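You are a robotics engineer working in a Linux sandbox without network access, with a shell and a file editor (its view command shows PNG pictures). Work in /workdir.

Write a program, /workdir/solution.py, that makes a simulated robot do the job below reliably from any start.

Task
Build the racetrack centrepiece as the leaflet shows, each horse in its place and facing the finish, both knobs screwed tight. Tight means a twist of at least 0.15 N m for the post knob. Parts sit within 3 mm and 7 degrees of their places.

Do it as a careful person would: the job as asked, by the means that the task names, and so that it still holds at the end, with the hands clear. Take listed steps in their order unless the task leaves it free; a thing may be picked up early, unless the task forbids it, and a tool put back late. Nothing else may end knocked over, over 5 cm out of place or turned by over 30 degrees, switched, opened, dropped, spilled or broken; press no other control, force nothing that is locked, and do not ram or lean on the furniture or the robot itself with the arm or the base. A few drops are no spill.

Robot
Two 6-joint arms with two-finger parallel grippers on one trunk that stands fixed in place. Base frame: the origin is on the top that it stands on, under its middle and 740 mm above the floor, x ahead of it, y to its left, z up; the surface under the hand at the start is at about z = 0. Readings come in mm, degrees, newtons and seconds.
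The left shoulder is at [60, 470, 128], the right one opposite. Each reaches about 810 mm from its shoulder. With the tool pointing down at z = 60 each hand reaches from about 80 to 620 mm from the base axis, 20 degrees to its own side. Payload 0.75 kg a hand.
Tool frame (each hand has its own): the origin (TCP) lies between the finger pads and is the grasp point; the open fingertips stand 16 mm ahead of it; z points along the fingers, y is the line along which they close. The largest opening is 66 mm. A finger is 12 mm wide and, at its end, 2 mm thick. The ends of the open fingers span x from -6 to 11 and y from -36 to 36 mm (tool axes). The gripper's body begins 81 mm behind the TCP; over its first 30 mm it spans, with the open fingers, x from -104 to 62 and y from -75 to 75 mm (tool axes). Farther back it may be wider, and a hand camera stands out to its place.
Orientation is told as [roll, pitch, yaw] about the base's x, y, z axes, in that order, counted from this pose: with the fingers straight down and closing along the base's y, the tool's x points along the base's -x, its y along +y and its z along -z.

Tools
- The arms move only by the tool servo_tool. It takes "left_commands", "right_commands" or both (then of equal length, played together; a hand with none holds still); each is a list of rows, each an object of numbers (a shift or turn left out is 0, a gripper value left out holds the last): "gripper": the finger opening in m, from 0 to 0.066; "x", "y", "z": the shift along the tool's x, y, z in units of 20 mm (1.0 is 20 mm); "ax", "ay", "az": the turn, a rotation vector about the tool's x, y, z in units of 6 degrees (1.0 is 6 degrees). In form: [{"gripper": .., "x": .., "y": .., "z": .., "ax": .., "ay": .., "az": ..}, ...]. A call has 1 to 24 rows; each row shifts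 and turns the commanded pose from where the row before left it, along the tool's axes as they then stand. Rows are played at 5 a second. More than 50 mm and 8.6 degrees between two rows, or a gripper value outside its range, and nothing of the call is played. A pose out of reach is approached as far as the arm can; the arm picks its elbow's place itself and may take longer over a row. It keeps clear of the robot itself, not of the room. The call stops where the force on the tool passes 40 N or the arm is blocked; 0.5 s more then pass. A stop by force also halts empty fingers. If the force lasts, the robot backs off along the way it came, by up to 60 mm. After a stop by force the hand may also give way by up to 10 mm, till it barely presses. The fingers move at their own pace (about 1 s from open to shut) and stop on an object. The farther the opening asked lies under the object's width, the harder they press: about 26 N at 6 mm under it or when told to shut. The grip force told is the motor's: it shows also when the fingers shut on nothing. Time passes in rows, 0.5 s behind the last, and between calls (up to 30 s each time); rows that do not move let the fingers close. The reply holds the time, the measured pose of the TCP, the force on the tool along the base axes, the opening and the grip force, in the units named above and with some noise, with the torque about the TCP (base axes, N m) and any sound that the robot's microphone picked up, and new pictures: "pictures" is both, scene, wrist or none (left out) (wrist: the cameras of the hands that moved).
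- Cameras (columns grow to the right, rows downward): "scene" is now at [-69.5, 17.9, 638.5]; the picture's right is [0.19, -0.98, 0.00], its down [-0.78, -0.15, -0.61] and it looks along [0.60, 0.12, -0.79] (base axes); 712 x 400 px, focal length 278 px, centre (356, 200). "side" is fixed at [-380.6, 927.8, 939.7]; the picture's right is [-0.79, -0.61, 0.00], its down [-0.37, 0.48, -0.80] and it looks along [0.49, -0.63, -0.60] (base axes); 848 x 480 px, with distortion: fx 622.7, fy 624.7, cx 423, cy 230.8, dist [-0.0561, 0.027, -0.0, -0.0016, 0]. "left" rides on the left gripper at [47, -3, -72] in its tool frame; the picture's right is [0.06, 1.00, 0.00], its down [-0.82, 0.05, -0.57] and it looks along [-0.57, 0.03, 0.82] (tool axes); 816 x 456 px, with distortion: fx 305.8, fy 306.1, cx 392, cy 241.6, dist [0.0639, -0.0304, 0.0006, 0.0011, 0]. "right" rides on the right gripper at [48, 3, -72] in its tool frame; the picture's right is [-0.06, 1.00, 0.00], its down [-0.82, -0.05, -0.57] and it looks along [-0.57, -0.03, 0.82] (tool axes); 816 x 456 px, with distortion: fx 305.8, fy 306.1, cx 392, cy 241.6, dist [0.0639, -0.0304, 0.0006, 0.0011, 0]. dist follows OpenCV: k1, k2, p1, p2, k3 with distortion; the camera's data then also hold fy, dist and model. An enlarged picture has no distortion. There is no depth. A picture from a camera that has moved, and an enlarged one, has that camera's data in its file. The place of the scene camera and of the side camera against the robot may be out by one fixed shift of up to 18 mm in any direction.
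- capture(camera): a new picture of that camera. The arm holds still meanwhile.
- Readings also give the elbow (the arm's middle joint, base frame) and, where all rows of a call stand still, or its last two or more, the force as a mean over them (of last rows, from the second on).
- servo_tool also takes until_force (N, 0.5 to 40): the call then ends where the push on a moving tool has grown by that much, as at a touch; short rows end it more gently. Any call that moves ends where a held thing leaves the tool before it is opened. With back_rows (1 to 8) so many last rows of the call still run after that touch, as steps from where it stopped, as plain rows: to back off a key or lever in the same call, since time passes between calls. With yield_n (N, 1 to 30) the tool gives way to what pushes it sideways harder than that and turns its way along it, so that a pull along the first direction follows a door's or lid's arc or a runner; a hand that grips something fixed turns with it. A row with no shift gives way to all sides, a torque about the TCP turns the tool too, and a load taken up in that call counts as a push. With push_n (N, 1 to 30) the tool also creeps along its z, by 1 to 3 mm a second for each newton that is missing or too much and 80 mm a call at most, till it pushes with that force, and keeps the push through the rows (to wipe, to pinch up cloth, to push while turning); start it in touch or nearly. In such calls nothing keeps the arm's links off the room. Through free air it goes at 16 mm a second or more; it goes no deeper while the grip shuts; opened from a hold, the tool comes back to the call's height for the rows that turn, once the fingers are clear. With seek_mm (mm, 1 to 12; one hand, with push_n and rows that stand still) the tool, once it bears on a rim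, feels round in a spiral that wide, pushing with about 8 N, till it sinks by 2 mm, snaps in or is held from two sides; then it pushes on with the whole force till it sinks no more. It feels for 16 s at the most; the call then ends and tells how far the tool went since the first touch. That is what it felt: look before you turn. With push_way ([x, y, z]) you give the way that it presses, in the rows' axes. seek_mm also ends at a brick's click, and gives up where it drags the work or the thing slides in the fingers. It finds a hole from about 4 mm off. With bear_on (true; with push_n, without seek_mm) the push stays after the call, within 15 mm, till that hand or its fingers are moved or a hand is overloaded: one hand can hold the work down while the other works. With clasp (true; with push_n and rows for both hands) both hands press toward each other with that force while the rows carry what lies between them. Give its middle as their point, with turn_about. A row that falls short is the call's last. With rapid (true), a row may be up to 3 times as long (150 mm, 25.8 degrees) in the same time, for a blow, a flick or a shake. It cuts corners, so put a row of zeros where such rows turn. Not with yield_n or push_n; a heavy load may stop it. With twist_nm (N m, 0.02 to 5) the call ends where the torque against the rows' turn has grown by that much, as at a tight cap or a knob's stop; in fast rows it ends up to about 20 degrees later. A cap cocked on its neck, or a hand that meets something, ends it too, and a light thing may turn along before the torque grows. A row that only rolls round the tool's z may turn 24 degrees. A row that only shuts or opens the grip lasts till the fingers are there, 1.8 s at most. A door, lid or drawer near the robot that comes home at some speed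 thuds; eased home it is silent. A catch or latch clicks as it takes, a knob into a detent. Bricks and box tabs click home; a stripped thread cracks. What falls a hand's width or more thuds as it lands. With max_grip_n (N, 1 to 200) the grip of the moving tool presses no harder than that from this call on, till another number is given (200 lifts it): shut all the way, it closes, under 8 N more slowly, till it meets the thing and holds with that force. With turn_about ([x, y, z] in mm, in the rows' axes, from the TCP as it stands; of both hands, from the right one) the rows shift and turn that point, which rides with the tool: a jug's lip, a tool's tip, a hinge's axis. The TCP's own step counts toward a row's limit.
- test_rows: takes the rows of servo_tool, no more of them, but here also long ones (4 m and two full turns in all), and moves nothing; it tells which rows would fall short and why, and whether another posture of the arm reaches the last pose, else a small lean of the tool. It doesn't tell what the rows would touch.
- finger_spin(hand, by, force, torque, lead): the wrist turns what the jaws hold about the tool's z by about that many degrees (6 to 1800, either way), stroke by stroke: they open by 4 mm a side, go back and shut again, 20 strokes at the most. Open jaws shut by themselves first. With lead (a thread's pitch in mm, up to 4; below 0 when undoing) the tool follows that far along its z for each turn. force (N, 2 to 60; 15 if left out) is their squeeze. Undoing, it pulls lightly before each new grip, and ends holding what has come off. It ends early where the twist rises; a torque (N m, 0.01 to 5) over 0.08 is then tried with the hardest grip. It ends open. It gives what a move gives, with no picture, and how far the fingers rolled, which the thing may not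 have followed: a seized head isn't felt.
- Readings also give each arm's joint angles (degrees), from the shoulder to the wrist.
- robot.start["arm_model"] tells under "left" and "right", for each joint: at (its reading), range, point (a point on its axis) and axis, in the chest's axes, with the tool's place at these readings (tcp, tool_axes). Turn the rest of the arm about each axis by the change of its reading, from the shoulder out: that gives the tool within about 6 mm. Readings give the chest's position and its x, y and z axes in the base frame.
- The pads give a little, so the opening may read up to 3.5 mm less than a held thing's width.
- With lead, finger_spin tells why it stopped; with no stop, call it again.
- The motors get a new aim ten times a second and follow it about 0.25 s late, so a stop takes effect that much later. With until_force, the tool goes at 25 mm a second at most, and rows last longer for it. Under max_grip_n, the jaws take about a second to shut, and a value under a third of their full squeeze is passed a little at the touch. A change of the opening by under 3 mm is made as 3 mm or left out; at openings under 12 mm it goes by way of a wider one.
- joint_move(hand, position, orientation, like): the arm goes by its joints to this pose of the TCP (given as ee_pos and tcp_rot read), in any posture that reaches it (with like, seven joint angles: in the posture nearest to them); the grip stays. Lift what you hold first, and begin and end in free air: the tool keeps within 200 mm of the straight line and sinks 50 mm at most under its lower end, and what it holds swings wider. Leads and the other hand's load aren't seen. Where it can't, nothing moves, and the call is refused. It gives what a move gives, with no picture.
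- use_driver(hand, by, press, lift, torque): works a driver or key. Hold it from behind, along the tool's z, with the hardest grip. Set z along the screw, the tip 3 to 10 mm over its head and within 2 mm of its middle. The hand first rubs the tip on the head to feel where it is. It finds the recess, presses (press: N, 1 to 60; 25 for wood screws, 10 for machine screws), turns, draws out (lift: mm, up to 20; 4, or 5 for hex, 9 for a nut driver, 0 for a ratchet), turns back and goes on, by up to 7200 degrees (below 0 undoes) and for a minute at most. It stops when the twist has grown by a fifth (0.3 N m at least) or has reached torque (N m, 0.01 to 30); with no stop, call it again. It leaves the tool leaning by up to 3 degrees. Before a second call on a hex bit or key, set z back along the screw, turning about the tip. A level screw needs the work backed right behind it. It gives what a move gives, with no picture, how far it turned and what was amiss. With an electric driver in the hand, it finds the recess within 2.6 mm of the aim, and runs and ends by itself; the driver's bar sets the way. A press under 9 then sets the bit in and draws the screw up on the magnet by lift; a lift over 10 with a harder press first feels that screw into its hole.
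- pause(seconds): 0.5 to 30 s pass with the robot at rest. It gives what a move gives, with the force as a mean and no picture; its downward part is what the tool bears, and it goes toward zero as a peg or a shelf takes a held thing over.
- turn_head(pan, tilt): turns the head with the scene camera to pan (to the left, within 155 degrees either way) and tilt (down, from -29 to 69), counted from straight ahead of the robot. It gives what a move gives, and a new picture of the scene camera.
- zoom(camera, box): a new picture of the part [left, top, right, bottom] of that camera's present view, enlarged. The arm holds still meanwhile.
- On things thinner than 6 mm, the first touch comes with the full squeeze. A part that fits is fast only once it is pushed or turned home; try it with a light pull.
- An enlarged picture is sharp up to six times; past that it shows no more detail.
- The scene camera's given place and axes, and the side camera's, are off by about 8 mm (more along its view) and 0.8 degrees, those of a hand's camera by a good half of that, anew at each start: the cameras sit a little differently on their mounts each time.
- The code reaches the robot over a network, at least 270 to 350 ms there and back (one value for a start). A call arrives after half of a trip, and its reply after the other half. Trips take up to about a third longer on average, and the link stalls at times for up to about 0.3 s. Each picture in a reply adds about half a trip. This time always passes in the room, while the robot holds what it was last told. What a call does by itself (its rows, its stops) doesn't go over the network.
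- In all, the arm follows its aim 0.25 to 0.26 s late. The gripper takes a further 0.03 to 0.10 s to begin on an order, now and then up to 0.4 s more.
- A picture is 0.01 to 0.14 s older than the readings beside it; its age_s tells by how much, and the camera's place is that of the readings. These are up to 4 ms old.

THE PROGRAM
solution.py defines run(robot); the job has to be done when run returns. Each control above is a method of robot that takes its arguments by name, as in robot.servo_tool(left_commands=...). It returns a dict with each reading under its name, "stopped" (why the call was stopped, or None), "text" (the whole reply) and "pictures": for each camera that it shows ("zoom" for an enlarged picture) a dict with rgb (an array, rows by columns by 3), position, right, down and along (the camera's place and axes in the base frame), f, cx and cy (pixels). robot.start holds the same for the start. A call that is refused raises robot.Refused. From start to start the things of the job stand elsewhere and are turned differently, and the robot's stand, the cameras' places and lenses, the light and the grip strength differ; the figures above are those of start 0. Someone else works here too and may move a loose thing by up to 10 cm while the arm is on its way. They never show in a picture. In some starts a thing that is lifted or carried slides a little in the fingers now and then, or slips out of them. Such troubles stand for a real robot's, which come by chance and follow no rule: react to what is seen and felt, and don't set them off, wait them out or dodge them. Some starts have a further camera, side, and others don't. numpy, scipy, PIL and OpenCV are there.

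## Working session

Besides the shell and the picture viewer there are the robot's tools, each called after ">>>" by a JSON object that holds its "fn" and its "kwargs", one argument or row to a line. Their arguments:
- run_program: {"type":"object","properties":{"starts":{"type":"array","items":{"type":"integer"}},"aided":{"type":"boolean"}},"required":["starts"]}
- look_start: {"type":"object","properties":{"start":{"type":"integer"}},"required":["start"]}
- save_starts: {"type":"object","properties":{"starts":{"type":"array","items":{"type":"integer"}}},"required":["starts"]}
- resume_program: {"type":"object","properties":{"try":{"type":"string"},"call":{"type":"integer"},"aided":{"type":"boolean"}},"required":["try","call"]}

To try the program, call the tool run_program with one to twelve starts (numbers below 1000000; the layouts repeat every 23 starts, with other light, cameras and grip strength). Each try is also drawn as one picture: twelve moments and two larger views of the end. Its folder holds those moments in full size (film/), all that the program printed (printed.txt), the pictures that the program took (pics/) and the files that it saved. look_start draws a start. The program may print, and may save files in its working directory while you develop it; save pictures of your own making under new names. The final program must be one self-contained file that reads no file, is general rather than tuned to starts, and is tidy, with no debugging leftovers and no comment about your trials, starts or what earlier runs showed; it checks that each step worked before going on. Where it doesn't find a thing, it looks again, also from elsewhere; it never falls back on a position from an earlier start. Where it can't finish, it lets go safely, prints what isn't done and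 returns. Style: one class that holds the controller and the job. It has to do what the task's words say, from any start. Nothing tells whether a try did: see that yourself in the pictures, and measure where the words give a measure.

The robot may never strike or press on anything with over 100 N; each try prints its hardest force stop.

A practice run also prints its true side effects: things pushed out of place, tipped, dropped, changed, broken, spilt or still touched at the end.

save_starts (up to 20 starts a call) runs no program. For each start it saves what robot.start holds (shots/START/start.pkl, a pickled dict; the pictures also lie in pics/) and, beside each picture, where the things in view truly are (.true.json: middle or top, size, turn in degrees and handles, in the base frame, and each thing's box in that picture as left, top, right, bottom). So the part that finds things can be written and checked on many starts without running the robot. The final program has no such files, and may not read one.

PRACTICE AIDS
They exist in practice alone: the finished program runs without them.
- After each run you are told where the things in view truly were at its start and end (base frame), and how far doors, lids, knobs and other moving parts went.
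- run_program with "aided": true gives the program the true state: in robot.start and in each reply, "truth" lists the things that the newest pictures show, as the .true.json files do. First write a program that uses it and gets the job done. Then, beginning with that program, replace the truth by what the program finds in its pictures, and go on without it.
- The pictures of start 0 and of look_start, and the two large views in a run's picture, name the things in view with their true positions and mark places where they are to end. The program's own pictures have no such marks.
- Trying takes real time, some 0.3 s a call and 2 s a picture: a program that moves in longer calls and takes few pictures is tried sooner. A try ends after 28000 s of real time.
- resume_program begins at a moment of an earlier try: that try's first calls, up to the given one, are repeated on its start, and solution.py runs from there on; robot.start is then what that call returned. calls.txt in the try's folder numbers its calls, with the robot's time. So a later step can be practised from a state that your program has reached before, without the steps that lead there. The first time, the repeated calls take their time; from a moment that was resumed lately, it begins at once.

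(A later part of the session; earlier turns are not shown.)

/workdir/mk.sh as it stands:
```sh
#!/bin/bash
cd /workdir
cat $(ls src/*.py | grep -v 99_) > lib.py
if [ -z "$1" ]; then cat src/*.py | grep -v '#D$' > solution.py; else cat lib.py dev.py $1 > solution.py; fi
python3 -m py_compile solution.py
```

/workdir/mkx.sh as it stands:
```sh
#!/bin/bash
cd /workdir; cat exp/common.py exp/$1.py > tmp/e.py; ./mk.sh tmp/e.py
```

```bash
cd /workdir && cat src/50_hold.py src/60_move.py | head -c 29500
```

```text
    # ------------------------------------------------------------ choosing grasps and stations

    def hold_costs(self, hand, world, tools, widths, lift, leeway=0.0):
        """How awkward it is to come to each of these tool frames, to stand there and to rise from it."""
        slant = angle_between(tools[:, :3, 2], (0, 0, -1))
        stages = [self.inverse(hand, poses) for poses in (tools, tools @ shift(z=-APPROACH), shift(z=lift + HOVER) @ tools)]
        cost = np.max([self.strain(hand, joints) for joints in stages], 0) + (slant / 40) ** 2
        cost += np.degrees(np.arcsin(np.abs(tools[:, 2, 1]).clip(0, 1))) / 20
        with np.errstate(invalid="ignore"):
            cost[(slant > 65) | (np.ptp(stages, axis=0).max(1) > 60)] = np.inf
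        for width in np.unique(widths):
            rooms = []
            for joints in stages:
                live = np.flatnonzero(np.isfinite(cost) & (widths == width))
                if len(live):
                    room = np.full((len(cost), 5), np.inf)
                    room[live] = self.clearances(hand, world, joints[live], width + 12)
                    cost[np.any(room < LEAST_ROOM * (1 - leeway) - leeway, 1)] = np.inf
                    rooms.append(room)
            if rooms:
                lack = np.maximum(GOOD_ROOM - np.min(rooms, 0), 0) / (GOOD_ROOM - LEAST_ROOM)
                cost += 2 * np.sum(lack ** 2, 1)
        failed = [tool for who, tool in self.failed if who == hand]
        for tool in failed:
            near = (norm(tools[:, :3, 3] - tool[:3, 3], axis=1) < 20) & (np.einsum("nij,ij->n", tools[:, :3, :3], tool[:3, :3]) > 2.8)
            cost[near] += 6
        return cost

    def grasp_costs(self, hand, part, place, grasps, widths, leeway=0.0):
        """For each twist of a part at a place and each of these grasps: how awkward it is for a hand."""
        tools = (self.pose_of(place) @ part.kind.symmetry)[:, None] @ grasps
        slant = angle_between(grasps[:, :3, 2], (0, 0, -1))
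        cost = np.tile(np.where(slant < 16 + 5 * leeway, slant / 2, np.inf) if place.screwed else 0 * slant, (len(tools), 1))
        cost += norm(carry(grasps, [(0, 0, 11)])[:, 0, ::2] - part.kind.holds[0][:2], axis=1) / 50 + 8 * (widths > 45)
        live = np.isfinite(cost)
        cost[live] += self.hold_costs(hand, self.world(hand, [part], other_parked=True), tools[live],
                                      np.broadcast_to(widths, cost.shape)[live], place.lift, leeway)
        if place.screwed:
            blocked = np.maximum.accumulate([np.roll(np.isinf(cost), ahead, 0) for ahead in range(1, 15)])
            cost += 2 * blocked.mean(0)
        return cost

    def grasp_table(self, part, place, skew=np.eye(4), leeway=0.0):
        """The costs of all of a part's grasps at a place, by hand, twist and grasp."""
        return np.array([self.grasp_costs(hand, part, place, part.kind.grasps @ skew, part.kind.widths, leeway) for hand in HANDS])

    def room_for(self, part, poses, floors=()):
        """How far a part in each of these poses would be from everything else."""
        shapes = self.lying_about([part]) + self.fixtures() + [(SURROUNDINGS, self.bench), *floors]
        solids = np.concatenate([shape.bulk @ inv(pose) for shape, pose in shapes])
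        return gaps(solids, poses, [skin(block(*zip(part.kind.shape.corners.min(0), part.kind.shape.corners.max(0))))])

    def table_spots(self, part, rest, yaws):
        """Free places on the table that are handy for both arms, or for one."""
        spots = np.stack(np.meshgrid(np.arange(90, 560, 30), np.arange(-450, 451, 30), 0), -1).reshape(-1, 3)
        spots = spots[carry(inv(self.bench), spots)[:, 1] > WORK_Y[0] + 90]
        spans = np.array([norm(spots[:, :2] - self.arm[hand].shoulder[:2], axis=1) for hand in HANDS])
        places = []
        for yaw in yaws:
            poses = frame(turn(2, yaw), spots) @ resting(part.kind, rest, (0, 0), 0)
            room = self.room_for(part, poses, self.floors()[1:])
            for awkward in (spans.max(0), *np.abs(spans - 420)):
                places.append(poses[np.argmin(awkward + 6 * (60 - room) + 1000 * (room < 22))])
        return [Record(pose=pose, lift=0.0, plugged=False, screwed=False) for pose in places]

    def stations(self, part):
        """Where a part can be stood up to be taken again; a peg that would stick in a round hole goes into a post's socket."""
        kind = part.kind
        if kind.foot == 0:
            return self.table_spots(part, np.eye(3), [0] if kind.round else range(0, 180, 30))
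        like = KINDS["post"] if kind.snug else kind
        fitting = [self.place_of(step) for step in STEPS if np.array_equal(KINDS[step[0]].feet, like.feet)]
        return [place for place in fitting if self.room_for(part, self.pose_of(place)[None])[0] > 4]

    def place_of(self, step):
        name, point, yaw = step
        return Record(pose=frame(turn(2, yaw), point), lift=KINDS[name].sink, plugged=True, screwed=name == "knob")

    def pose_of(self, place):
        """A place in the base frame; those on the board go with it."""
        return self.board @ place.pose if place.plugged else place.pose

    def prospects(self, part, goal, thorough):
        """What it costs to get a part to its goal: from each place on the way, and from each hand and grasp.

        A knob should be taken to its stud from where it stood upright, as only then is its axis well known."""
        places = [goal] + (self.stations(part) if thorough else [])
        tables = np.array([self.grasp_table(part, place).min(1) for place in places])
        onward = np.full(len(places), ASKEW_COST * goal.screwed)
        held = tables[0] + onward[0]
        for _ in range(4 * thorough):
            onward[1:] = (tables[1:] + np.minimum(held, tables[0])).min((1, 2)) + STATION_COST
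            held = np.minimum((tables + onward[:, None, None]).min(0),
                              (swap_table(part.name) + held[::-1, None]).min(2) + HANDOVER_COST)
        return Record(places=places, onward=onward, held=held, upright=np.minimum(held, tables[0]))

    def depth_of(self, part):
        """How far a part has to be lifted to be free of the hole that it stands in."""
        if part.plugged or any(self.sits(part, step, 12) for step in STEPS):
            return part.kind.sink
        sunk = self.floor_at(part.pose[:3, 3]) - carry(part.pose, part.kind.shape.corners)[:, 2].min()
        return max(float(sunk), 0) * (part.pose[2, 2] > 0.9)

    def plan_shove(self, part):
        """The hand and the two tool frames for a push with shut fingers that leaves a part in more room, or None."""
        centre, corners = carry(part.pose, part.kind.centre), carry(part.pose, part.kind.shape.corners)
        lean, roll = (grid.ravel() for grid in np.meshgrid((-20, 0, 20, 35, 50, 62), (0, 60, -60, 180)))
        bottom, shoves = corners[:, 2].min(), []
        walls = [(shape, pose) for shape, pose in self.floors()[1:] if pose[2, 3] > bottom + 8]
        for hand, way in product(HANDS, turn(2, np.arange(0, 360, 22.5))[:, :, 0]):
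            shoulder, end = self.arm[hand].shoulder, centre + SHOVE * way
            room = self.room_for(part, frame(origin=np.outer(np.linspace(0, SHOVE, 5), way)) @ part.pose, walls)
            if room.min() < min(room[0], 2) - 2 or np.any(carry(inv(self.bench), end)[:2] < (WORK_X[0] + 80, WORK_Y[0] + 80)):
                continue
            touch = centre - 150 * way * (1 - min(enters(part.kind.shape, part.pose, centre - 150 * way, centre[None], 11)[0], 1))
            attitudes = turn(2, heading(centre - shoulder)) @ turn(1, -lean) @ turn(2, roll) @ TOOL_DOWN
            tools = [frame(attitudes, touch + way * far) @ shift(z=3 - FINGERTIPS) for far in np.linspace(0, SHOVE + 6, 3)]
            cost = np.max([self.hold_costs(hand, self.world(hand, [part], other_parked=True), stage, 0 * lean, 0, 0.5)
                           for stage in tools], 0) / 3
            cost += abs(norm((end - shoulder)[:2]) - 400) / 12 - min(room[-1], 40) / 8 + np.ptp(self.floor_at(corners + SHOVE * way)) / 3
            shoves += [Record(hand=hand, start=tools[0][k], end=tools[-1][k], cost=cost[k]) for k in np.flatnonzero(np.isfinite(cost))]
        return next((shove for shove in sorted(shoves, key=lambda shove: shove.cost)[:40]
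                     if self.permitted(shove.hand, np.array([shove.start, shove.end]))), None)

    def plan_pick(self, part, goal):
        """The hand and its tool frame on a part that begin the handiest way to a goal, or None.

        A loose part that the fingers cannot meet squarely is taken askew, and rolls into line as they shut."""
        upright = part.pose[2, 2] > 0.99
        lift = self.depth_of(part)
        place = Record(pose=part.pose, lift=lift, plugged=False, screwed=False)
        off = (part.pose - self.pose_of(goal))[:3, 3]
        wedged = part.kind.snug and norm(off[:2]) < 6 and off[2] < PEG - 3
        for leeway, angles in ((0, [0]), (0.7, [0] if lift > 4 else [0, 12, -12, 24, -24, 33, -33])):
            skews = shift(z=12) @ frame(turn(0, angles)) @ frame(origin=np.outer(12 + np.abs(angles) / 8, (0, 0, -1)))
            here = np.array([self.grasp_table(part, place, skew, leeway) + abs(angle) / 6 for skew, angle in zip(skews, angles)])
            for thorough in (False, True):
                prospects = self.prospects(part, goal, thorough)
                totals = here + (prospects.upright if upright else prospects.held)[:, None]
                if totals.min() < 1.5 * STATION_COST:
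                    break
            for best in np.argsort(totals, None)[:min(np.isfinite(totals).sum(), 60)]:
                skew, side, twist, grasp = np.unravel_index(best, totals.shape)
                hand, tool = HANDS[side], part.pose @ part.kind.symmetry[twist] @ part.kind.grasps[grasp] @ skews[skew]
                nearer = shift(*(4 - 4 * leeway) * unit((self.arm[hand].shoulder - tool[:3, 3])[:2])) @ tool
                if self.permitted(hand, np.array([nearer @ shift(z=-APPROACH), nearer])):
                    return Record(part=part, hand=hand, tool=tool, width=part.kind.widths[grasp], lift=lift,
                                  cost=totals.flat[best], skew=skews[skew], wedged=wedged)
        return None

    def plan_carry(self, hand, goal):
        """What a hand had best do with what it holds: set it at a place, or meet the other hand; None if neither."""
        held = self.arm[hand].held
        part, grasp = held.part, inv(held.in_hand)
        options = []
        for thorough in (False, True):
            prospects = self.prospects(part, goal, thorough)
            prospects.onward[0] *= not held.stood
            for place, onward in zip(prospects.places, prospects.onward):
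                costs = self.grasp_costs(hand, part, place, grasp[None], held.width, 0.7)[:, 0]
                options.append(Record(cost=costs.min() + onward, place=place, twist=part.kind.symmetry[costs.argmin()]))
            if options[0].cost < 1.5 * STATION_COST:
                return options[0]
        costs = swap_costs(part.kind, grasp, held.width) + prospects.held[HANDS.index(OTHER[hand])] + HANDOVER_COST
        for twist, choice in zip(*np.unravel_index(np.argsort(costs, None)[:12], costs.shape)):
            taker = part.kind.symmetry[twist] @ part.kind.grasps[choice]
            if costs[twist, choice] < min(option.cost for option in options):
                cost, posture = self.meeting(hand, held.in_hand @ taker)
                options.append(Record(cost=costs[twist, choice] + cost / 3, place=None, posture=posture, taker=taker,
                                      width=part.kind.widths[choice]))
        best = min(options, key=lambda option: option.cost)
        return best if np.isfinite(best.cost) else None

    def meeting(self, hand, taker):
        """The cost and the giving arm's posture for a handover in which the other tool stands at this frame of its own."""
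        held, other = self.arm[hand].held, OTHER[hand]
        across, up = unit((0, 0, 1) - taker[:3, 2]) * np.sign(self.arm[other].shoulder[1]), -unit((0, 0, 1) + taker[:3, 2])
        pitch, roll, yaw, *point = np.random.default_rng(0).uniform((-45, -35, -55, 170, -180, 110), (45, 35, 55, 430, 180, 340), (5000, 6)).T
        givers = frame(turn(2, yaw) @ turn(0, roll) @ turn(1, pitch) @ np.array([np.cross(across, up), across, up]), np.transpose(point))
        stages = [(who, self.inverse(who, tools @ shift(z=-back)))
                  for who, tools in ((hand, givers), (other, givers @ taker)) for back in (0, APPROACH)]
        cost = sum(self.strain(who, joints) for who, joints in stages) / 2 + point[2] / 150
        order = np.argsort(cost)[:min(np.isfinite(cost).sum(), 150)]
        for who, joints in stages:
            if len(order):
                load = carry(held.in_hand, held.part.kind.shape.corners) if who == hand else None
                room = self.clearances(who, self.world(who, other_parked=True), joints[order], 50, load)
                order = order[np.all(room > (35, 25, 30, 25, 10), 1)]
        return (cost[order[0]], stages[0][1][order[0]]) if len(order) else (np.inf, None)

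    # ------------------------------------------------------------ taking a part

    def opening_for(self, hand, part, tool, width):
        """As wide an opening round a part as the things next to it allow."""
        world = self.world(hand, [part], other_parked=True)
        joints = self.inverse(hand, np.array([tool, tool @ shift(z=-15)]))
        rooms = [self.clearances(hand, world, joints, width + extra)[:, 1].min() for extra in (24, 20, 16, 12)]
        return min(width + 24 - 4 * int(np.argmax(np.minimum(rooms, 5) - 0.1 * np.arange(4))), WIDEST)

    def look_at(self, part, view):
        """Brings a resting part's pose up to date from a fresh view; tells whether it is still there."""
        fit = self.fit_resting(part.kind, part.pose, [(view, self.screens(view, [part]))], 3.5, passes=4)
        print(f"  look {part.name} {fit.score:.2f} {fit.share:.2f}", amount(inv(part.pose) @ fit.pose))  #D
        if fit.score < 0.6 or part.kind.round or part.pose[2, 2] < 0.99:
            fit = self.search(part.kind, view, carry(part.pose, part.kind.centre), without=[part], guesses=[fit.pose])[0]
            rivals = [rival for name in {other.name for other in self.lookalikes(part) if not part.examined}
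                      for rival in self.search(KINDS[name], view, fit.centre, 15, [part])]
            print("  search %.2f" % fit.score, amount(inv(part.pose) @ fit.pose).round(), [round(rival.score, 2) for rival in rivals])  #D
            least = 0.58 if part.kind.paint == "gold" and not part.examined else 0.45
            if fit.score < least or any(rival.score > fit.score for rival in rivals):
                return False
        part.pose = fit.pose
        return True

    def settle_on(self, hand, tool, spots, tolerance, tries):
        """Nudges the hand until spots in its frame stand, seen from above, where a tool frame has them."""
        for attempt in range(tries + 1):
            gap = carry(self.tool(hand), spots) - carry(tool, spots)
            miss, height = norm(gap[:, :2], axis=1).max(), gap[:, 2].mean()
            print("  settle", gap.mean(0), "%.2f" % miss)  #D
            if attempt == tries or (miss < tolerance and abs(height) < 2.5):
                return
            self.nudge(hand, tool)

    def close_on(self, hand, part, tool, width):
        """Runs the open fingers in to a tool frame on a part and shuts them."""
        opening = self.opening(hand)
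        above = tool @ shift(z=-0.55 * APPROACH)
        path = np.r_[self.line(hand, self.tool(hand), above), self.line(hand, above, tool)]
        self.swing(hand, *path, speed=14, spin=4, rest=1)
        if (inv(tool) @ self.tool(hand))[2, 3] < -5:
            self.back_off(hand)
            self.failed.append((hand, tool))
            raise Trouble(f"the fingers landed on the {part.name}", lost=part)
        self.settle_on(hand, tool, [(0, 0, 12)], 1.6, 2)
        slack = amount(inv(self.tool(hand)) @ tool) * (1, 0, 1, 0, 1, 0)
        self.grip(hand, 0)
        print("  grip %.1f of %.0f" % (self.opening(hand), width))  #D
        if not width - 6.5 < self.opening(hand) < width + 3:
            self.grip(hand, opening)
            self.back_off(hand)
            self.failed.append((hand, tool))
            raise Trouble(f"the {part.name} was missed", lost=part)
        self.arm[hand].held = Record(part=part, in_hand=motion(slack) @ inv(tool) @ part.pose, width=width, stood=False)
        self.forget(part)

    def pick(self, plan):
        """Takes a part as planned, unless a look at it shows that the plan no longer fits.

        One that is wedged halfway into its seat is only gripped, as a pull would lift the board."""
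        hand, part = plan.hand, plan.part
        grasp = inv(part.pose) @ plan.tool
        opening = self.opening_for(hand, part, plan.tool, plan.width)
        self.travel(hand, self.inverse(hand, plan.tool @ shift(z=-APPROACH)), opening)
        if not self.look_at(part, self.wrist_view(hand)):
            self.failed.append((hand, plan.tool))
            raise Trouble(f"the {part.name} is not where it was", lost=part)
        variants = part.pose @ part.kind.symmetry @ grasp
        changes = norm(amount(inv(plan.tool) @ variants), axis=1)
        tool = variants[changes.argmin()]
        cost = self.hold_costs(hand, self.world(hand, [part]), tool[None], np.array([plan.width]), plan.lift, 1.0)
        if changes.min() > 18 or np.isinf(cost[0]):
            self.failed.append((hand, plan.tool))
            return
        self.close_on(hand, part, tool, plan.width)
        held = self.arm[hand].held
        held.in_hand, held.stood = plan.skew @ held.in_hand, part.last[2, 2] > 0.99
        if not plan.wedged:
            self.glide(hand, shift(z=plan.lift + HOVER) @ tool)
        self.fit_held(hand, [self.wrist_view(hand)])

    def shove(self, part, plan):
        """Slowly pushes a part that cannot be taken where it lies."""
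        hand = plan.hand
        self.park(OTHER[hand])
        self.travel(hand, self.inverse(hand, plan.start @ shift(z=-APPROACH)), 0)
        self.glide(hand, plan.start, speed=10)
        self.glide(hand, plan.end, speed=2.5, rest=1)
        part.pose = plan.end @ inv(plan.start) @ part.pose
        self.glide(hand, blend(plan.end, plan.start, np.array([0.1]))[0], speed=5)
        self.back_off(hand)

    def hand_over(self, hand, move):
        """Passes the held part to the other hand."""
        held, other = self.arm[hand].held, OTHER[hand]
        part = held.part
        self.travel(hand, move.posture)
        self.fit_held(hand, [self.wrist_view(hand)])
        part.pose = self.tool(hand) @ held.in_hand
        try:
            self.travel(other, self.inverse(other, part.pose @ move.taker @ shift(z=-APPROACH)), move.width + HANDOVER_SLACK)
            view = self.wrist_view(other)
            self.check_hold(hand)
            looks = [(view, self.screens(view, [part]))]
            fit = max((fit_shape(part.kind.shape, part.pose @ shift(*aside), looks, (3, 3, 3, 1.5, 1.5, 1.5), passes=4)
                       for aside in np.r_[np.zeros((1, 3)), 6 * np.eye(3), -6 * np.eye(3)]), key=lambda fit: fit.score)
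            print("  taker %.2f" % fit.score, fit.scores, amount(inv(part.pose @ move.taker) @ fit.pose @ move.taker), fit.spread)  #D
            part.pose = fit.pose
            self.close_on(other, part, part.pose @ move.taker, move.width)
        finally:
            part.pose = None
        self.release(hand, held.width + HANDOVER_SLACK)
        self.check_hold(other)
        self.park(hand)
        self.fit_held(other, [self.wrist_view(other)])

    def back_off(self, hand, distance=APPROACH, **options):
        return self.glide(hand, self.tool(hand) @ shift(z=-distance), speed=18, **options)

    # ------------------------------------------------------------ setting a part down

    def move_board(self, pose):
        for part in self.parts:
            if part.plugged:
                part.pose = pose @ inv(self.board) @ part.pose
        self.board = pose

    def follow_board(self):
        """Keeps up with the board, should it have been moved."""
        def best_fit(starts):
            view = self.zoom("scene", carry(self.board, BOARD.corners))
            looks, pivot, fits = [(view, self.screens(view))], shift(*carry(self.board, BOARD.middle)), []
            for pose in pivot @ motion(starts) @ inv(pivot) @ self.board:
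                fit = fit_together([(GRASS, pose), (MOUTHS, pose)], looks, (4, 4, 0, 0, 0, 1), pivot, 4, 500)
                fits.append(Record(score=fit.score, pose=fit.move @ pose))
            return max(fits, key=lambda fit: fit.score)

        before, fit = self.board, best_fit(np.zeros((1, 6)))
        print("  board %.2f" % fit.score, amount(inv(self.board) @ fit.pose))  #D
        if fit.score < 0.5 and (guess := self.rough_board(self.scene_view(self.call("capture", camera="scene"), "scene"))) is not None:
            self.move_board(shift(z=before[2, 3] - guess[2, 3]) @ guess)
            again = best_fit([(x, y, 0, 0, 0, yaw) for x, y, yaw in product((-15, 0, 15), (-15, 0, 15), (-4, 0, 4))])
            fit = max(fit, again, key=lambda fit: fit.score)
        self.move_board(fit.pose if fit.score > 0.4 else before)

    def view_error(self, view, place, far):
        """The motion that takes a place to where a view finds it, by the things round it; None if it does not."""
        near = self.pose_of(place)[:3, 3]
        built = [part for part in self.parts if part.plugged and norm((part.pose[:3, 3] - near)[:2]) < 110]
        if place.screwed:
            marks, sway = [(part.kind.shape, part.pose) for part in built if part.name == "banner"], (2.5, 2.5, 1, 0.7, 0.7, 0.8)
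        else:
            marks, sway = [(GRASS, self.board), (MOUTHS, self.board)], (1.5, 1.5, 1, 0.2, 0.2, 0.3)
            marks += [(part.kind.shape, part.pose) for part in built if part.name != "banner"]
        pivot = frame(view.pose[:3, :3] if far else np.eye(3), near)
        looks = [(view, self.screens(view))]
        fit = max((fit_together(marks, looks, np.r_[(slack, slack, 1), sway[3:]] if far else sway, pivot, 4, 500)
                   for slack in ((1.5, 4) if far else (0,))), key=lambda fit: fit.score)
        print("  error %.2f" % fit.score, fit.scores, amount(inv(pivot) @ fit.move @ pivot), fit.spread[:3])  #D
        return fit.move if fit.score > 0.3 else None

    def views_round(self, hand, points, place):
        """Views of some points from this hand, the head and the other hand, all tied to where this hand finds a place."""
        views, error = [self.wrist_view(hand)], np.eye(4)
        if place.plugged:
            far = [self.zoom(camera, points) for camera in ("scene", OTHER[hand])]
            found = self.view_error(views[0], place, False)
            seen = found is not None
            error = found if seen else error
            for view in far:
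                found = self.view_error(view, place, True)
                if found is not None:
                    view.pose = error @ inv(found) @ view.pose
                    views.append(view)
            if len(views) == 1 and not seen:
                raise Trouble("the board is not where it was")
        return views, error

    def fit_held(self, hand, views):
        """Measures how the part sits in the fingers, between which it may have slid or swung."""
        held, tool = self.arm[hand].held, self.tool(hand)
        looks = [(view, self.screens(view, [held.part])) for view in views]
        shape, pivot = held.part.kind.shape, tool @ shift(z=10)
        best = None
        for _ in range(3):
            fits = [fit_shape(shape, pivot @ motion(slip) @ shift(z=-10) @ held.in_hand, looks, (3, 1, 3, 2, 4, 1), pivot, passes=4)
                    for slip in SLIPS]
            fit = fits[np.argmax([fit.score for fit in fits] - np.abs(SLIPS) @ (0.0015, 0, 0.0015, 0, 0.003, 0))]
            slip = amount(inv(pivot) @ fit.pose @ inv(tool @ held.in_hand) @ pivot)
            print("  held %.2f" % fit.score, fit.scores, slip, fit.spread)  #D
            if best and fit.score < best.score + 0.08:
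                break
            best, held.in_hand = fit, inv(tool) @ fit.pose
            if norm(slip) < 9:
                break
        if (turned := right_way_up(held.part.name, best.pose, looks)) is not best.pose:
            held.in_hand = inv(tool) @ turned
            raise Trouble(f"the {held.part.name} is upside down")

    def sight(self, hand, place, twist):
        """Measures the held part afresh; gives the pose that it has to reach, as this hand finds it."""
        held = self.arm[hand].held
        part = held.part
        part.pose = self.tool(hand) @ held.in_hand
        points = np.concatenate([carry(pose, part.kind.shape.corners) for pose in (part.pose, self.pose_of(place))])
        views, error = self.views_round(hand, points, place)
        part.pose = None
        self.check_hold(hand)
        self.fit_held(hand, views)
        seat = error @ self.pose_of(place)
        if place.screwed:
            screen = [(part.kind.shape, self.tool(hand) @ held.in_hand, 1.0)]
            looks = [(view, self.screens(view, self.parts) + screen) for view in views]
            stud = fit_shape(STUD, seat, looks, (0.7, 0.7, 0, 0, 0, 0), count=60)
            print("  stud %.2f" % stud.score, stud.scores, (stud.pose - seat)[:3, 3], stud.spread[:2])  #D
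            seat = stud.pose
        return seat @ twist

    def feet_off(self, hand, target):
        """How far the held part's feet are from a pose: the worst miss sideways, the least and the greatest height."""
        held = self.arm[hand].held
        gap = carry(self.tool(hand) @ held.in_hand, held.part.kind.feet) - carry(target, held.part.kind.feet)
        return norm(gap[:, :2], axis=1).max(), gap[:, 2].min(), gap[:, 2].max()

    def dip(self, hand, place, target, attempt):
        """Lines the held part up just over its seat and lowers it a little way in; later attempts aim round about."""
        held = self.arm[hand].held
        lowest = self.feet_off(hand, target)[1]
        if lowest < place.lift + 2:
            self.glide(hand, shift(z=place.lift + 4 - lowest) @ self.tool(hand), speed=6)
        aside = turn(2, 137.5 * attempt) @ (0.3 * np.sqrt(max(attempt - 1, 0)), 0, 0)
        above = shift(*aside[:2], place.lift + 2.5) @ target @ inv(held.in_hand)
        if norm(amount(inv(self.tool(hand)) @ above)) > 16:
            self.glide(hand, shift(z=5) @ above, speed=8)
        self.nudge(hand, above)
        self.settle_on(hand, above, carry(held.in_hand, held.part.kind.feet), 0.5 if held.part.name in ("post", "knob") else 0.9, 3)
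        self.glide(hand, shift(z=-7) @ above, speed=3.5, rest=1)
        print("  dip", (self.tool(hand) @ held.in_hand - target)[:3, 3], self.reading[hand + "_force"])  #D

    def bear_down(self, hand, tools, force):
        """Presses straight down while the tool goes through these frames, and eases off again."""
        path = self.inverse(hand, shift(z=-1) @ tools)
        levers = np.degrees(self.forward(hand, path[:, None] + np.eye(6)) - self.forward(hand, path)[:, None])[..., 2, 3] / 1000
        self.follow(hand, path - force * np.minimum(np.arange(1, len(path) + 1) / 3, 1)[:, None] * levers / STIFFNESS)
        print("  press", force, len(tools), (self.tool(hand) - tools[0])[:3, 3], self.reading[hand + "_force"])  #D
        self.nudge(hand, self.tool(hand))

    def press(self, hand, force):
        """Presses the held part home, a round one with a turn to and fro."""
        held, tool = self.arm[hand].held, self.tool(hand)
        axis = shift(*(tool @ held.in_hand)[:3, 3])
        angles = 20 * np.r_[0, 0, 0, np.sin(np.linspace(0, 2 * np.pi, 17))] if held.part.kind.round else np.zeros(5)
        angles = angles[(np.abs(angles) < 1) | self.free_angles(hand, held.part, axis, inv(axis) @ tool, angles, held.width)]
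        self.bear_down(hand, axis @ frame(turn(2, -angles)) @ inv(axis) @ tool, force)

    def tamp(self, part):
        """Presses on the middle of a part's top with shut fingers."""
        top = part.pose @ shift(z=part.kind.shape.corners[:, 2].max())
        attitudes = turn(2, np.arange(0, 360, 90))[:, None] @ turn(1, (0, -12, 12)) @ TOOL_DOWN
        tools = top @ frame(attitudes.reshape(-1, 3, 3)) @ shift(z=-FINGERTIPS)
        costs = np.array([self.hold_costs(hand, self.world(hand, [part], other_parked=True), tools, np.zeros(len(tools)), 0)
                          for hand in HANDS])
        if np.isinf(costs.min()):
            raise Trouble(f"no hand can press on the {part.name}")
        side, choice = np.unravel_index(costs.argmin(), costs.shape)
        hand, tool = HANDS[side], tools[choice]
        self.park(OTHER[hand])
        self.travel(hand, self.inverse(hand, tool @ shift(z=-APPROACH)), 0)
        self.glide(hand, shift(z=4) @ tool)
        self.settle_on(hand, shift(z=4) @ tool, [(0, 0, FINGERTIPS)], 1.5, 2)
        self.glide(hand, shift(z=-1) @ tool, speed=4, rest=1)
        self.bear_down(hand, np.array([tool] * 5), 8)
        self.back_off(hand, rest=1)

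    def insert(self, hand, place, twist):
        """Brings the held part home into its seat, looking after each move at how it stands."""
        held
```

```bash
cd /workdir && cat src/50_hold.py src/60_move.py | tail -c +29400; cat tmp/dl.sh; cat tmp/t87.py; ls runs | tail -15
```

```text
"""Brings the held part home into its seat, looking after each move at how it stands."""
        held = self.arm[hand].held
        home = 1.2 + THREAD * place.screwed
        snug, planned = held.part.kind.snug, held.in_hand
        dips = pushes = 0
        while dips < 10:
            target = self.sight(hand, place, twist)
            miss, _, height = self.feet_off(hand, target)
            print("  [%d] OFF miss %.2f height %.2f" % (self.ncall, miss, height), amount(inv(target) @ self.tool(hand) @ held.in_hand))  #D
            askew = snug and angle_between((self.tool(hand) @ held.in_hand)[:3, 2], target[:3, 2]) > 4
            entry = 0.4 if snug and miss < 1.2 and not pushes else 2
            if height > max(place.lift - entry, home) or miss > (6 if height < home else 3):
                if norm(amount(inv(planned) @ held.in_hand)) > 20:
                    raise Trouble(f"the {held.part.name} has shifted in the fingers")
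                self.dip(hand, place, target, dips)
                dips, pushes = dips + 1, 0
            elif height < home and not askew or pushes == 4:
                return
            elif pushes or snug:
                pushes += 1
                if askew:
                    self.nudge(hand, shift(z=height) @ target @ inv(held.in_hand))
                self.press(hand, 4 * pushes + 7 * snug)
            else:
                pushes += 1
                self.glide(hand, shift(z=-2.5) @ target @ inv(held.in_hand), speed=5, rest=1)
                print("  push", (self.tool(hand) @ held.in_hand - target)[:3, 3], self.reading[hand + "_force"])  #D
        raise Trouble(f"the {held.part.name} does not go in")

    def release(self, hand, opening, distance=APPROACH):
        self.arm[hand].held = None
        self.grip(hand, opening)
        self.back_off(hand, distance, rest=1)

    def check_seat(self, hand, part, place, pose, tolerance):
        """Looks whether a part that a hand has just left stands in a pose."""
        part.pose = pose
        views, error = self.views_round(hand, carry(pose, part.kind.shape.corners), place)
        looks = [(view, self.screens(view, [part])) for view in views]
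        fit = fit_shape(part.kind.shape, error @ pose, looks, (1.5, 1.5, 2, 2, 2, 1.5), passes=4)
        off = amount(inv(error @ pose) @ fit.pose)
        print("  put %.2f" % fit.score, fit.scores, off)  #D
        if fit.score < 0.4 or (place.plugged and (norm(off[:2]) > 4 or off[2] > tolerance or norm(off[3:5]) > 6)):
            raise Trouble(f"the {part.name} does not sit", lost=part)
        part.plugged = place.plugged
        if part.name == "banner" and place.plugged:
            part.pose = inv(error) @ fit.pose

    def put(self, hand, place, twist):
        """Sets the held part at a place and checks that it sits there."""
        held = self.arm[hand].held
        part = held.part
        self.follow_board()
        above = self.inverse(hand, shift(z=place.lift + HOVER) @ self.pose_of(place) @ twist @ inv(held.in_hand))
        miss, _, height = self.feet_off(hand, self.pose_of(place) @ twist)
        if miss > 6 or height > place.lift:
            self.travel(hand, above)
        if place.plugged:
            try:
                self.insert(hand, place, twist)
            except Trouble:
                self.glide(hand, shift(z=self.forward(hand, above)[2, 3] - self.tool(hand)[2, 3]) @ self.tool(hand))
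                raise
        else:
            self.glide(hand, shift(z=-2) @ self.sight(hand, place, twist) @ inv(held.in_hand), speed=5, rest=1)
        if place.screwed:
            self.catch_thread(hand)
        opening = self.opening_for(hand, part, self.tool(hand), held.width) - 4
        self.release(hand, opening, 28 if place.screwed else APPROACH)
        self.check_seat(hand, part, place, shift(z=(THREAD - 0.5) * place.screwed) @ self.pose_of(place) @ twist, 2.2 + place.screwed)

    def lay_down(self, hand):
        """Lays the held part on a free spot of the table, as nearly as can be in a way in which it rests."""
        held = self.arm[hand].held
        part, kind = held.part, held.part.kind
        tilts = np.arange(-40, 41, 5)
        attitudes = turn(1, tilts) @ TOOL_DOWN @ held.in_hand[:3, :3]
        ups = (np.array(kind.rests)[:, None] @ kind.symmetry[:, :3, :3])[:, :, 2].reshape(-1, 3)
        attitude = attitudes[np.argmin(angle_between(attitudes[:, None, 2], ups).min(1) + np.abs(tilts) / 2)]
        tools = np.array([place.pose for place in self.table_spots(part, attitude, range(0, 360, 30))]) @ inv(held.in_hand)
        tools = shift(z=max(3 - carry(tools[0], fingers(held.width + 12).corners)[:, 2].min(), 0)) @ tools
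        costs = self.hold_costs(hand, self.world(hand), tools, np.full(len(tools), held.width), 0, 0.7)
        if np.isinf(costs.min()):
            raise Trouble(f"there is no room to lay the {part.name} down")
        tool = tools[costs.argmin()]
        print(f"[{self.ncall}] LAY DOWN", hand, amount(tool))  #D
        self.travel(hand, self.inverse(hand, shift(z=HOVER) @ tool))
        self.glide(hand, tool, speed=5, rest=1)
        part.last = tool @ held.in_hand
        self.release(hand, held.width + 20)
# brief event log
grep -E "DROP|TROUBLE|LOCATE|examined|LAY|SITS|NOTE|STOP|REFUSED|SKIP|SHOVE|PICK|MOVE" $1/log.txt | python3 -c "
import sys,re
out=[]
for l in sys.stdin:
    l=re.sub(r'\s+',' ',l.strip()); l=re.sub(r' t [\d.]+$','',l); l=re.sub(r'(\d\d|[1-9])\.\d*',r'\1',l).replace('[ ','[').replace(' ]',']').replace('0.','.')
    l=l.replace('slant ','s').replace('width ','w').replace('skew 0 ','').replace('cost ','c').replace('examined','ex').replace('TROUBLE the','!').replace('left','L').replace('right','R')
    if l.startswith('ex') and float(l.split()[1])<0.42: l='ex '+l.split()[1]
    if 'slipped out' in l or 'LOCATE' in l: continue
    if 'PICK' in l: l=l.split(' at ')[0]
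    out.append(('\n' if 'PICK' in l or 'DROP ' in l else ' | ')+l[:130])
print(''.join(out))"
import sys,glob,re,time; sys.path.insert(0,'tmp')
from ov import *
# whole view + paint map + seeds: run:view:name
ims=[]
for a in sys.argv[1:]:
    r,n,name=a.split(':'); b,v=loadv(glob.glob(f'runs/{r}/v/{int(n):04d}_*')[0]); k=KINDS[name]
    found=b.unexplained(k,v,b.screens(v)); S=b.seeds(k,v,found,None,0); im=np.dstack([found*255]*3).astype(np.uint8); rgb=v.rgb[:,:,::-1].copy(); z=rgb.shape[1]/800
    for i,p in enumerate(project(v,S)): cv2.putText(im,str(i),tuple(p.astype(int)),0,.5*z,(0,0,255),int(z+.5))
    for sh,po in [(LEAFLET,b.leaflet)]+[(p.kind.shape,p.pose) for p in b.parts if p.pose is not None and not p.plugged]:
        for p in project(v,outline(sh,po,v).points): cv2.circle(rgb,tuple(p.astype(int)),int(z),(255,0,255),-1)
    ims+=[cv2.resize(x,None,fx=1/z,fy=1/z,interpolation=cv2.INTER_AREA) for x in (rgb,im)]
mont(ims,'tmp/a.png',2)
031_start97
031_start98
031_start99
032_start100
032_start103
032_start12
032_start13
032_start14
032_start15
032_start16
032_start17
032_start18
032_start19
032_start20
032_start21
```

```bash
cd /workdir && cat tmp/ov.py; ls runs/032_start12/v | grep pano | head; grep -n "LOCATE\|leads" runs/032_start12/log.txt | head -20
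```

```text
import sys; sys.path.insert(0,'tmp'); sys.path.insert(0,'.')
from sv import *
def draw(view,items,screens=(),box=None,scale=1,gain=1,pad=14,count=320,size=None):
    """items: (shape,pose[,colour]); crop round the first item unless box given"""
    if box is None:
        px=project(view,carry(items[0][1],items[0][0].corners)); lo=px.min(0)-pad; hi=px.max(0)+pad
        H,W=view.rgb.shape[:2]; box=np.r_[np.clip(lo,0,(W-8,H-8)),np.clip(hi,8,(W,H))].astype(int)
    if size: scale=min(size[0]/(box[2]-box[0]),size[1]/(box[3]-box[1]))
    im=view.rgb[box[1]:box[3],box[0]:box[2],::-1]
    if gain!=1: im=(255*np.clip(im/255*gain,0,1)**0.8).astype(np.uint8)
    im=cv2.resize(im,None,fx=scale,fy=scale,interpolation=cv2.INTER_CUBIC)
    for it in items:
        o=outline(it[0],it[1],view,screens if len(it)<4 else (),count)
        for p in (project(view,o.points)-box[:2]+.5)*scale-.5: cv2.circle(im,(int(round(p[0])),int(round(p[1]))),0 if scale<2.5 else 1,it[2] if len(it)>2 else (255,255,0),-1)
    return im
NAMES={'track fence':'fence','finish post':'post','finish banner':'banner','rose bush':'bush','podium':'podium','gold trophy':'trophy','post knob':'knob'}
def kname(t): return NAMES.get(t['name'],t['name'].replace('race',''))
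def tpose(t):
    k=KINDS[kname(t)]
    return frame(turn(2,t['yaw'])@turn(1,t['tilt']),t['centre'])@shift(*-k.shape.middle)
class FakeRobot:
    def __init__(s,n): s.start=pickle.load(open(f'shots/{n}/start.pkl','rb'))
def offline(s):
    b=Builder(FakeRobot(s%23)); st=pickle.load(open(f'runs/007_start{s}/state_cal.pkl','rb')); b.__dict__.update(st)
    log=pickle.load(open(f'runs/007_start{s}/log.pkl','rb'))
    for c,kw,r in log: b.reading.update(r)
    b.parts=Builder(FakeRobot(0)).parts; b.trays=[]; b.bench=b.board.copy(); b.leaflet=b.board@shift(-160,175,-18)
    d=pickle.load(open(f'runs/007_start{s}/v_survey.pkl','rb')); over=d['view']
    H,W=over.rgb.shape[:2]; xs=np.round(np.linspace(0,W,4)).astype(int); ys=np.round(np.linspace(0,H,4)).astype(int)
    for k,t in enumerate(d['tiles']):
        j,i=divmod(k,3); g=over.rgb[ys[j]:ys[j+1],xs[i]:xs[i+1]].mean((0,1))/t.rgb.mean((0,1)); t.rgb=(t.rgb*g).clip(0,255).astype(np.uint8)
    v=stitch(over,d['tiles']); v.mask=1.0
    return b,v
def loadv(f,s=0):
    v,st=pickle.load(open(f,'rb')); v.rgb=np.ascontiguousarray(cv2.imdecode(v.rgb,1)[:,:,::-1])
    v.mask=1.0; b=Builder(FakeRobot(0)); b.__dict__.update(st)
    for p in b.parts: p.kind=KINDS[p.name]
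    for a in b.arm.values():
        if a.held: a.held.part=b.parts[a.held.part]
    return b,v
def moves(run):
    """(call no, hand, control, kw, aim, motors, reading) for each move"""
    b=Builder(FakeRobot(0)); out=[]
    for n,(c,kw,r) in enumerate(pickle.load(open(f'{run}/log.pkl','rb')),1):
        b.reading.update(r)
        for h in HANDS:
            if c in('servo_tool','joint_move') and (h+'_commands' in kw or kw.get('hand')==h): out.append((n,h,c,kw,r['aim'][h],b.read_joints(h),r))
    return out
0040_pano.pkl
0528_pano.pkl
0647_pano.pkl
0683_pano.pkl
0719_pano.pkl
0755_pano.pkl
0791_pano.pkl
0827_pano.pkl
0863_pano.pkl
0899_pano.pkl
524:[528] LOCATE post t 762.9
525:  leads 0.28/0.45 [-74. 603.  54.] 0.26/0.59 [478. -56.   7.] 0.26/0.63 [-82. 346.  54.]
532:  leads 0.34/0.82 [-74. 572.  54.]
536:  leads 0.30/0.53 [-112.   31.    7.] 0.29/0.92 [-87. 293.   7.] 0.20/0.83 [-97. -50.  54.]
537:  leads 0.36/0.65 [-119. -126.   54.] 0.19/0.86 [-102.   23.   54.] -0.01/0.79 [ -56. -356.    7.]
540:  leads
541:  leads 0.42/0.66 [-21. 661.   8.] 0.15/0.38 [ 77. 584.  54.] 0.08/0.55 [179. 638.  54.]
544:  leads 0.26/0.79 [170. 386.   7.] 0.19/1.00 [198. 667.   7.] 0.07/0.95 [-56. 347.   8.]
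545:  leads 0.24/0.54 [ -70. -550.   54.] -0.10/0.77 [ 149. -537.   54.]
546:  leads 0.11/0.66 [ 320. -627.   55.] 0.09/0.89 [ 244. -619.   54.] -0.06/0.70 [ 154. -527.   54.]
547:  leads 0.55/0.72 [480.  98.   7.] 0.24/0.47 [216. -85.  64.] 0.23/1.00 [ -70. -158.    8.]
568:[647] LOCATE post t 1013.5
569:  leads 0.33/0.40 [227. -81.  63.] 0.28/0.43 [-74. 599.  54.] 0.27/0.58 [478. -56.   7.]
570:  leads 0.17/0.64 [ 341. -174.    7.]
593:[683] LOCATE post t 1082.0
594:  leads 0.29/0.43 [-74. 599.  54.] 0.24/0.66 [-84. 347.  54.] 0.22/0.56 [159. 375.   8.]
595:  leads 0.18/0.64 [ 341. -174.    7.]
618:[719] LOCATE post t 1150.2
619:  leads 0.26/0.57 [477. -56.   8.] 0.25/0.66 [-82. 345.  54.] 0.24/0.42 [-73. 599.  54.]
620:  leads 0.17/0.63 [ 341. -174.    7.]
```

```bash
cd /workdir && bash tmp/dl.sh runs/032_start14 | grep -n "knob" | cut -c1-900 | head -20
```

```text
19:[583] PICK knob L s19 w16 c19
20:[588] PICK knob L s42 w16 skew 33 c24 | [595] ! knob was missed | ex .20 | ex .27 | ex .33 | ex .16 | [811] TROUBLE a knob was not found
21:[817] PICK knob L s17 w16 skew 12 c25 | [826] MOVE L c17 handover | STOP 836 servo_tool stopped in row 7 (L hand): the force on the tool passed its limit at 40 N (the readings are from after the sto | [837] ! L arm was stopped on its way | ex .84 [.82 .85 .91 .] [307 339 11 80 64 -76]
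22:[864] PICK knob L s27 w16 c16 | [872] MOVE L c16 handover | [885] MOVE R c10 [150 -60 .]
23:[893] PICK knob R s8 w25 c6 | [900] MOVE R c6 goal | ex .06 | ex -.05 | ex .21 | [1322] TROUBLE a knob was not found | ex .28 | ex -.07 | ex .26 | ex .19 | ex .25 | [1536] TROUBLE a knob was not found | ex .19 | ex -.06 | ex .17 | [1722] TROUBLE a knob was not found | ex .36 | ex .21 | ex .22 | [1930] TROUBLE a knob was not found | ex .26 | ex .23 | ex .08 | ex .05 | ex .23 | ex .13 | ex .13 | [2183] TROUBLE a knob was not found | ex .04 | ex -.01 | ex .24 | [2406] TROUBLE a knob was not found | ex .21 | ex .15 | ex .21 | ex .28 | ex .22 | ex .15 | ex .28 | [2635] TROUBLE a knob was not found | ex .21 | ex .08 | ex .10 | ex -.13 | [2855] TROUBLE a knob was not found | ex -.05 | ex .19 | ex .00 | ex .37 | ex -.09 | [3081] TROUBLE a knob was not found | ex .22 | ex .13 | ex .14 | ex .30 | ex .11 | [3320] TROUBLE a knob was not found | ex .20 | ex .28 | ex -.03 | ex .32 | ex .25 | ex .25
```

```bash
cd /workdir && ./mkx.sh e9 >/dev/null; rm -f tmp/a.png; python3 tmp/t87.py 032_start12:528:post 032_start12:544:post
```

```text
Traceback (most recent call last):
  File "/workdir/tmp/t87.py", line 6, in <module>
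    r,n,name=a.split(':'); b,v=loadv(glob.glob(f'runs/{r}/v/{int(n):04d}_*')[0]); k=KINDS[name]
                                     ~~~~~~~~~~~~~~~~~~~~~~~~~~~~~~~~~~~~~~~^^^
IndexError: list index out of range
```

View /workdir/tmp/a.png

```text
The path /workdir/tmp/a.png does not exist. Please provide a valid path.
```

```bash
cd /workdir && ls runs/032_start12/v | awk -F_ '$1>=520 && $1<=550' | tr '\n' ' '; rm -f tmp/a.png; python3 tmp/t87.py 032_start12:528:post 032_start12:543:post
```

```text
0528_pano.pkl 0531_left.pkl 0534_left.pkl 0537_left.pkl 0542_right.pkl 0547_left.pkl 0550_left.pkl Traceback (most recent call last):
  File "/workdir/tmp/t87.py", line 6, in <module>
    r,n,name=a.split(':'); b,v=loadv(glob.glob(f'runs/{r}/v/{int(n):04d}_*')[0]); k=KINDS[name]
                                     ~~~~~~~~~~~~~~~~~~~~~~~~~~~~~~~~~~~~~~~^^^
IndexError: list index out of range
```

```bash
cd /workdir && sed -n 524,548p runs/032_start12/log.txt | cut -c1-160; ls runs/032_start12/v | awk -F_ '$1>=550 && $1<=600' | tr '\n' ' '; rm -f tmp/a.png; python3 tmp/t87.py 032_start12:528:post 032_start12:550:post
```

```text
[528] LOCATE post t 762.9
  leads 0.28/0.45 [-74. 603.  54.] 0.26/0.59 [478. -56.   7.] 0.26/0.63 [-82. 346.  54.]
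  [531] lead [-86.04 600.01  54.64] 0.34 0.32
  examined 0.37 [0.31 0.35 0.44 0.78 0.  ] [-77.82 624.55   8.26  70.2   68.69 -70.2 ]
  [542] lead [504.07 -33.09   7.34] 0.48 0.80
  examined 0.39 [0.47 0.43 0.83 0.06] [504.64   8.42  22.38  72.95 -76.71  66.94]
  [550] lead [-91.11 346.7   54.25] 0.50 0.41
  examined 0.35 [0.31 0.42 0.33 0.62 0.  ] [-85.67 315.92   7.84 -67.88  70.17  67.88]
  leads 0.34/0.82 [-74. 572.  54.]
  [562] lead [-75.21 573.73  54.08] 0.48 0.79
  examined 0.41 [0.47 0.48 0.55 0.31 0.  ] [-91.74 645.53   7.75  70.41  68.55 -70.41]
  route 0.12 3
  leads 0.30/0.53 [-112.   31.    7.] 0.29/0.92 [-87. 293.   7.] 0.20/0.83 [-97. -50.  54.]
  leads 0.36/0.65 [-119. -126.   54.] 0.19/0.86 [-102.   23.   54.] -0.01/0.79 [ -56. -356.    7.]
  [581] lead [-122.77 -112.71   53.62] 0.65 0.60
  examined 0.43 [0.39 0.46 0.45 0.54 0.  ] [-111.3   -45.01    7.47   70.43   68.54  -70.43]
  leads
  leads 0.42/0.66 [-21. 661.   8.] 0.15/0.38 [ 77. 584.  54.] 0.08/0.55 [179. 638.  54.]
  [598] lead [-18.94 661.95   8.16] 0.55 0.56
  examined 0.26 [0.35 0.25 0.35 0.94 0.06] [ 24.45 747.14   7.49  77.71  54.67 -57.11]
  leads 0.26/0.79 [170. 386.   7.] 0.19/1.00 [198. 667.   7.] 0.07/0.95 [-56. 347.   8.]
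  leads 0.24/0.54 [ -70. -550.   54.] -0.10/0.77 [ 149. -537.   54.]
  leads 0.11/0.66 [ 320. -627.   55.] 0.09/0.89 [ 244. -619.   54.] -0.06/0.70 [ 154. -527.   54.]
  leads 0.55/0.72 [480.  98.   7.] 0.24/0.47 [216. -85.  64.] 0.23/1.00 [ -70. -158.    8.]
  [625] lead [504.05  69.81   7.29] 0.38 0.90
0550_left.pkl 0553_left.pkl 0556_left.pkl 0559_left.pkl 0562_left.pkl 0566_left.pkl 0569_left.pkl 0575_right.pkl 0578_right.pkl 0581_right.pkl 0584_right.pkl 0587_right.pkl 0590_right.pkl 0595_left.pkl 0598_left.pkl 
```

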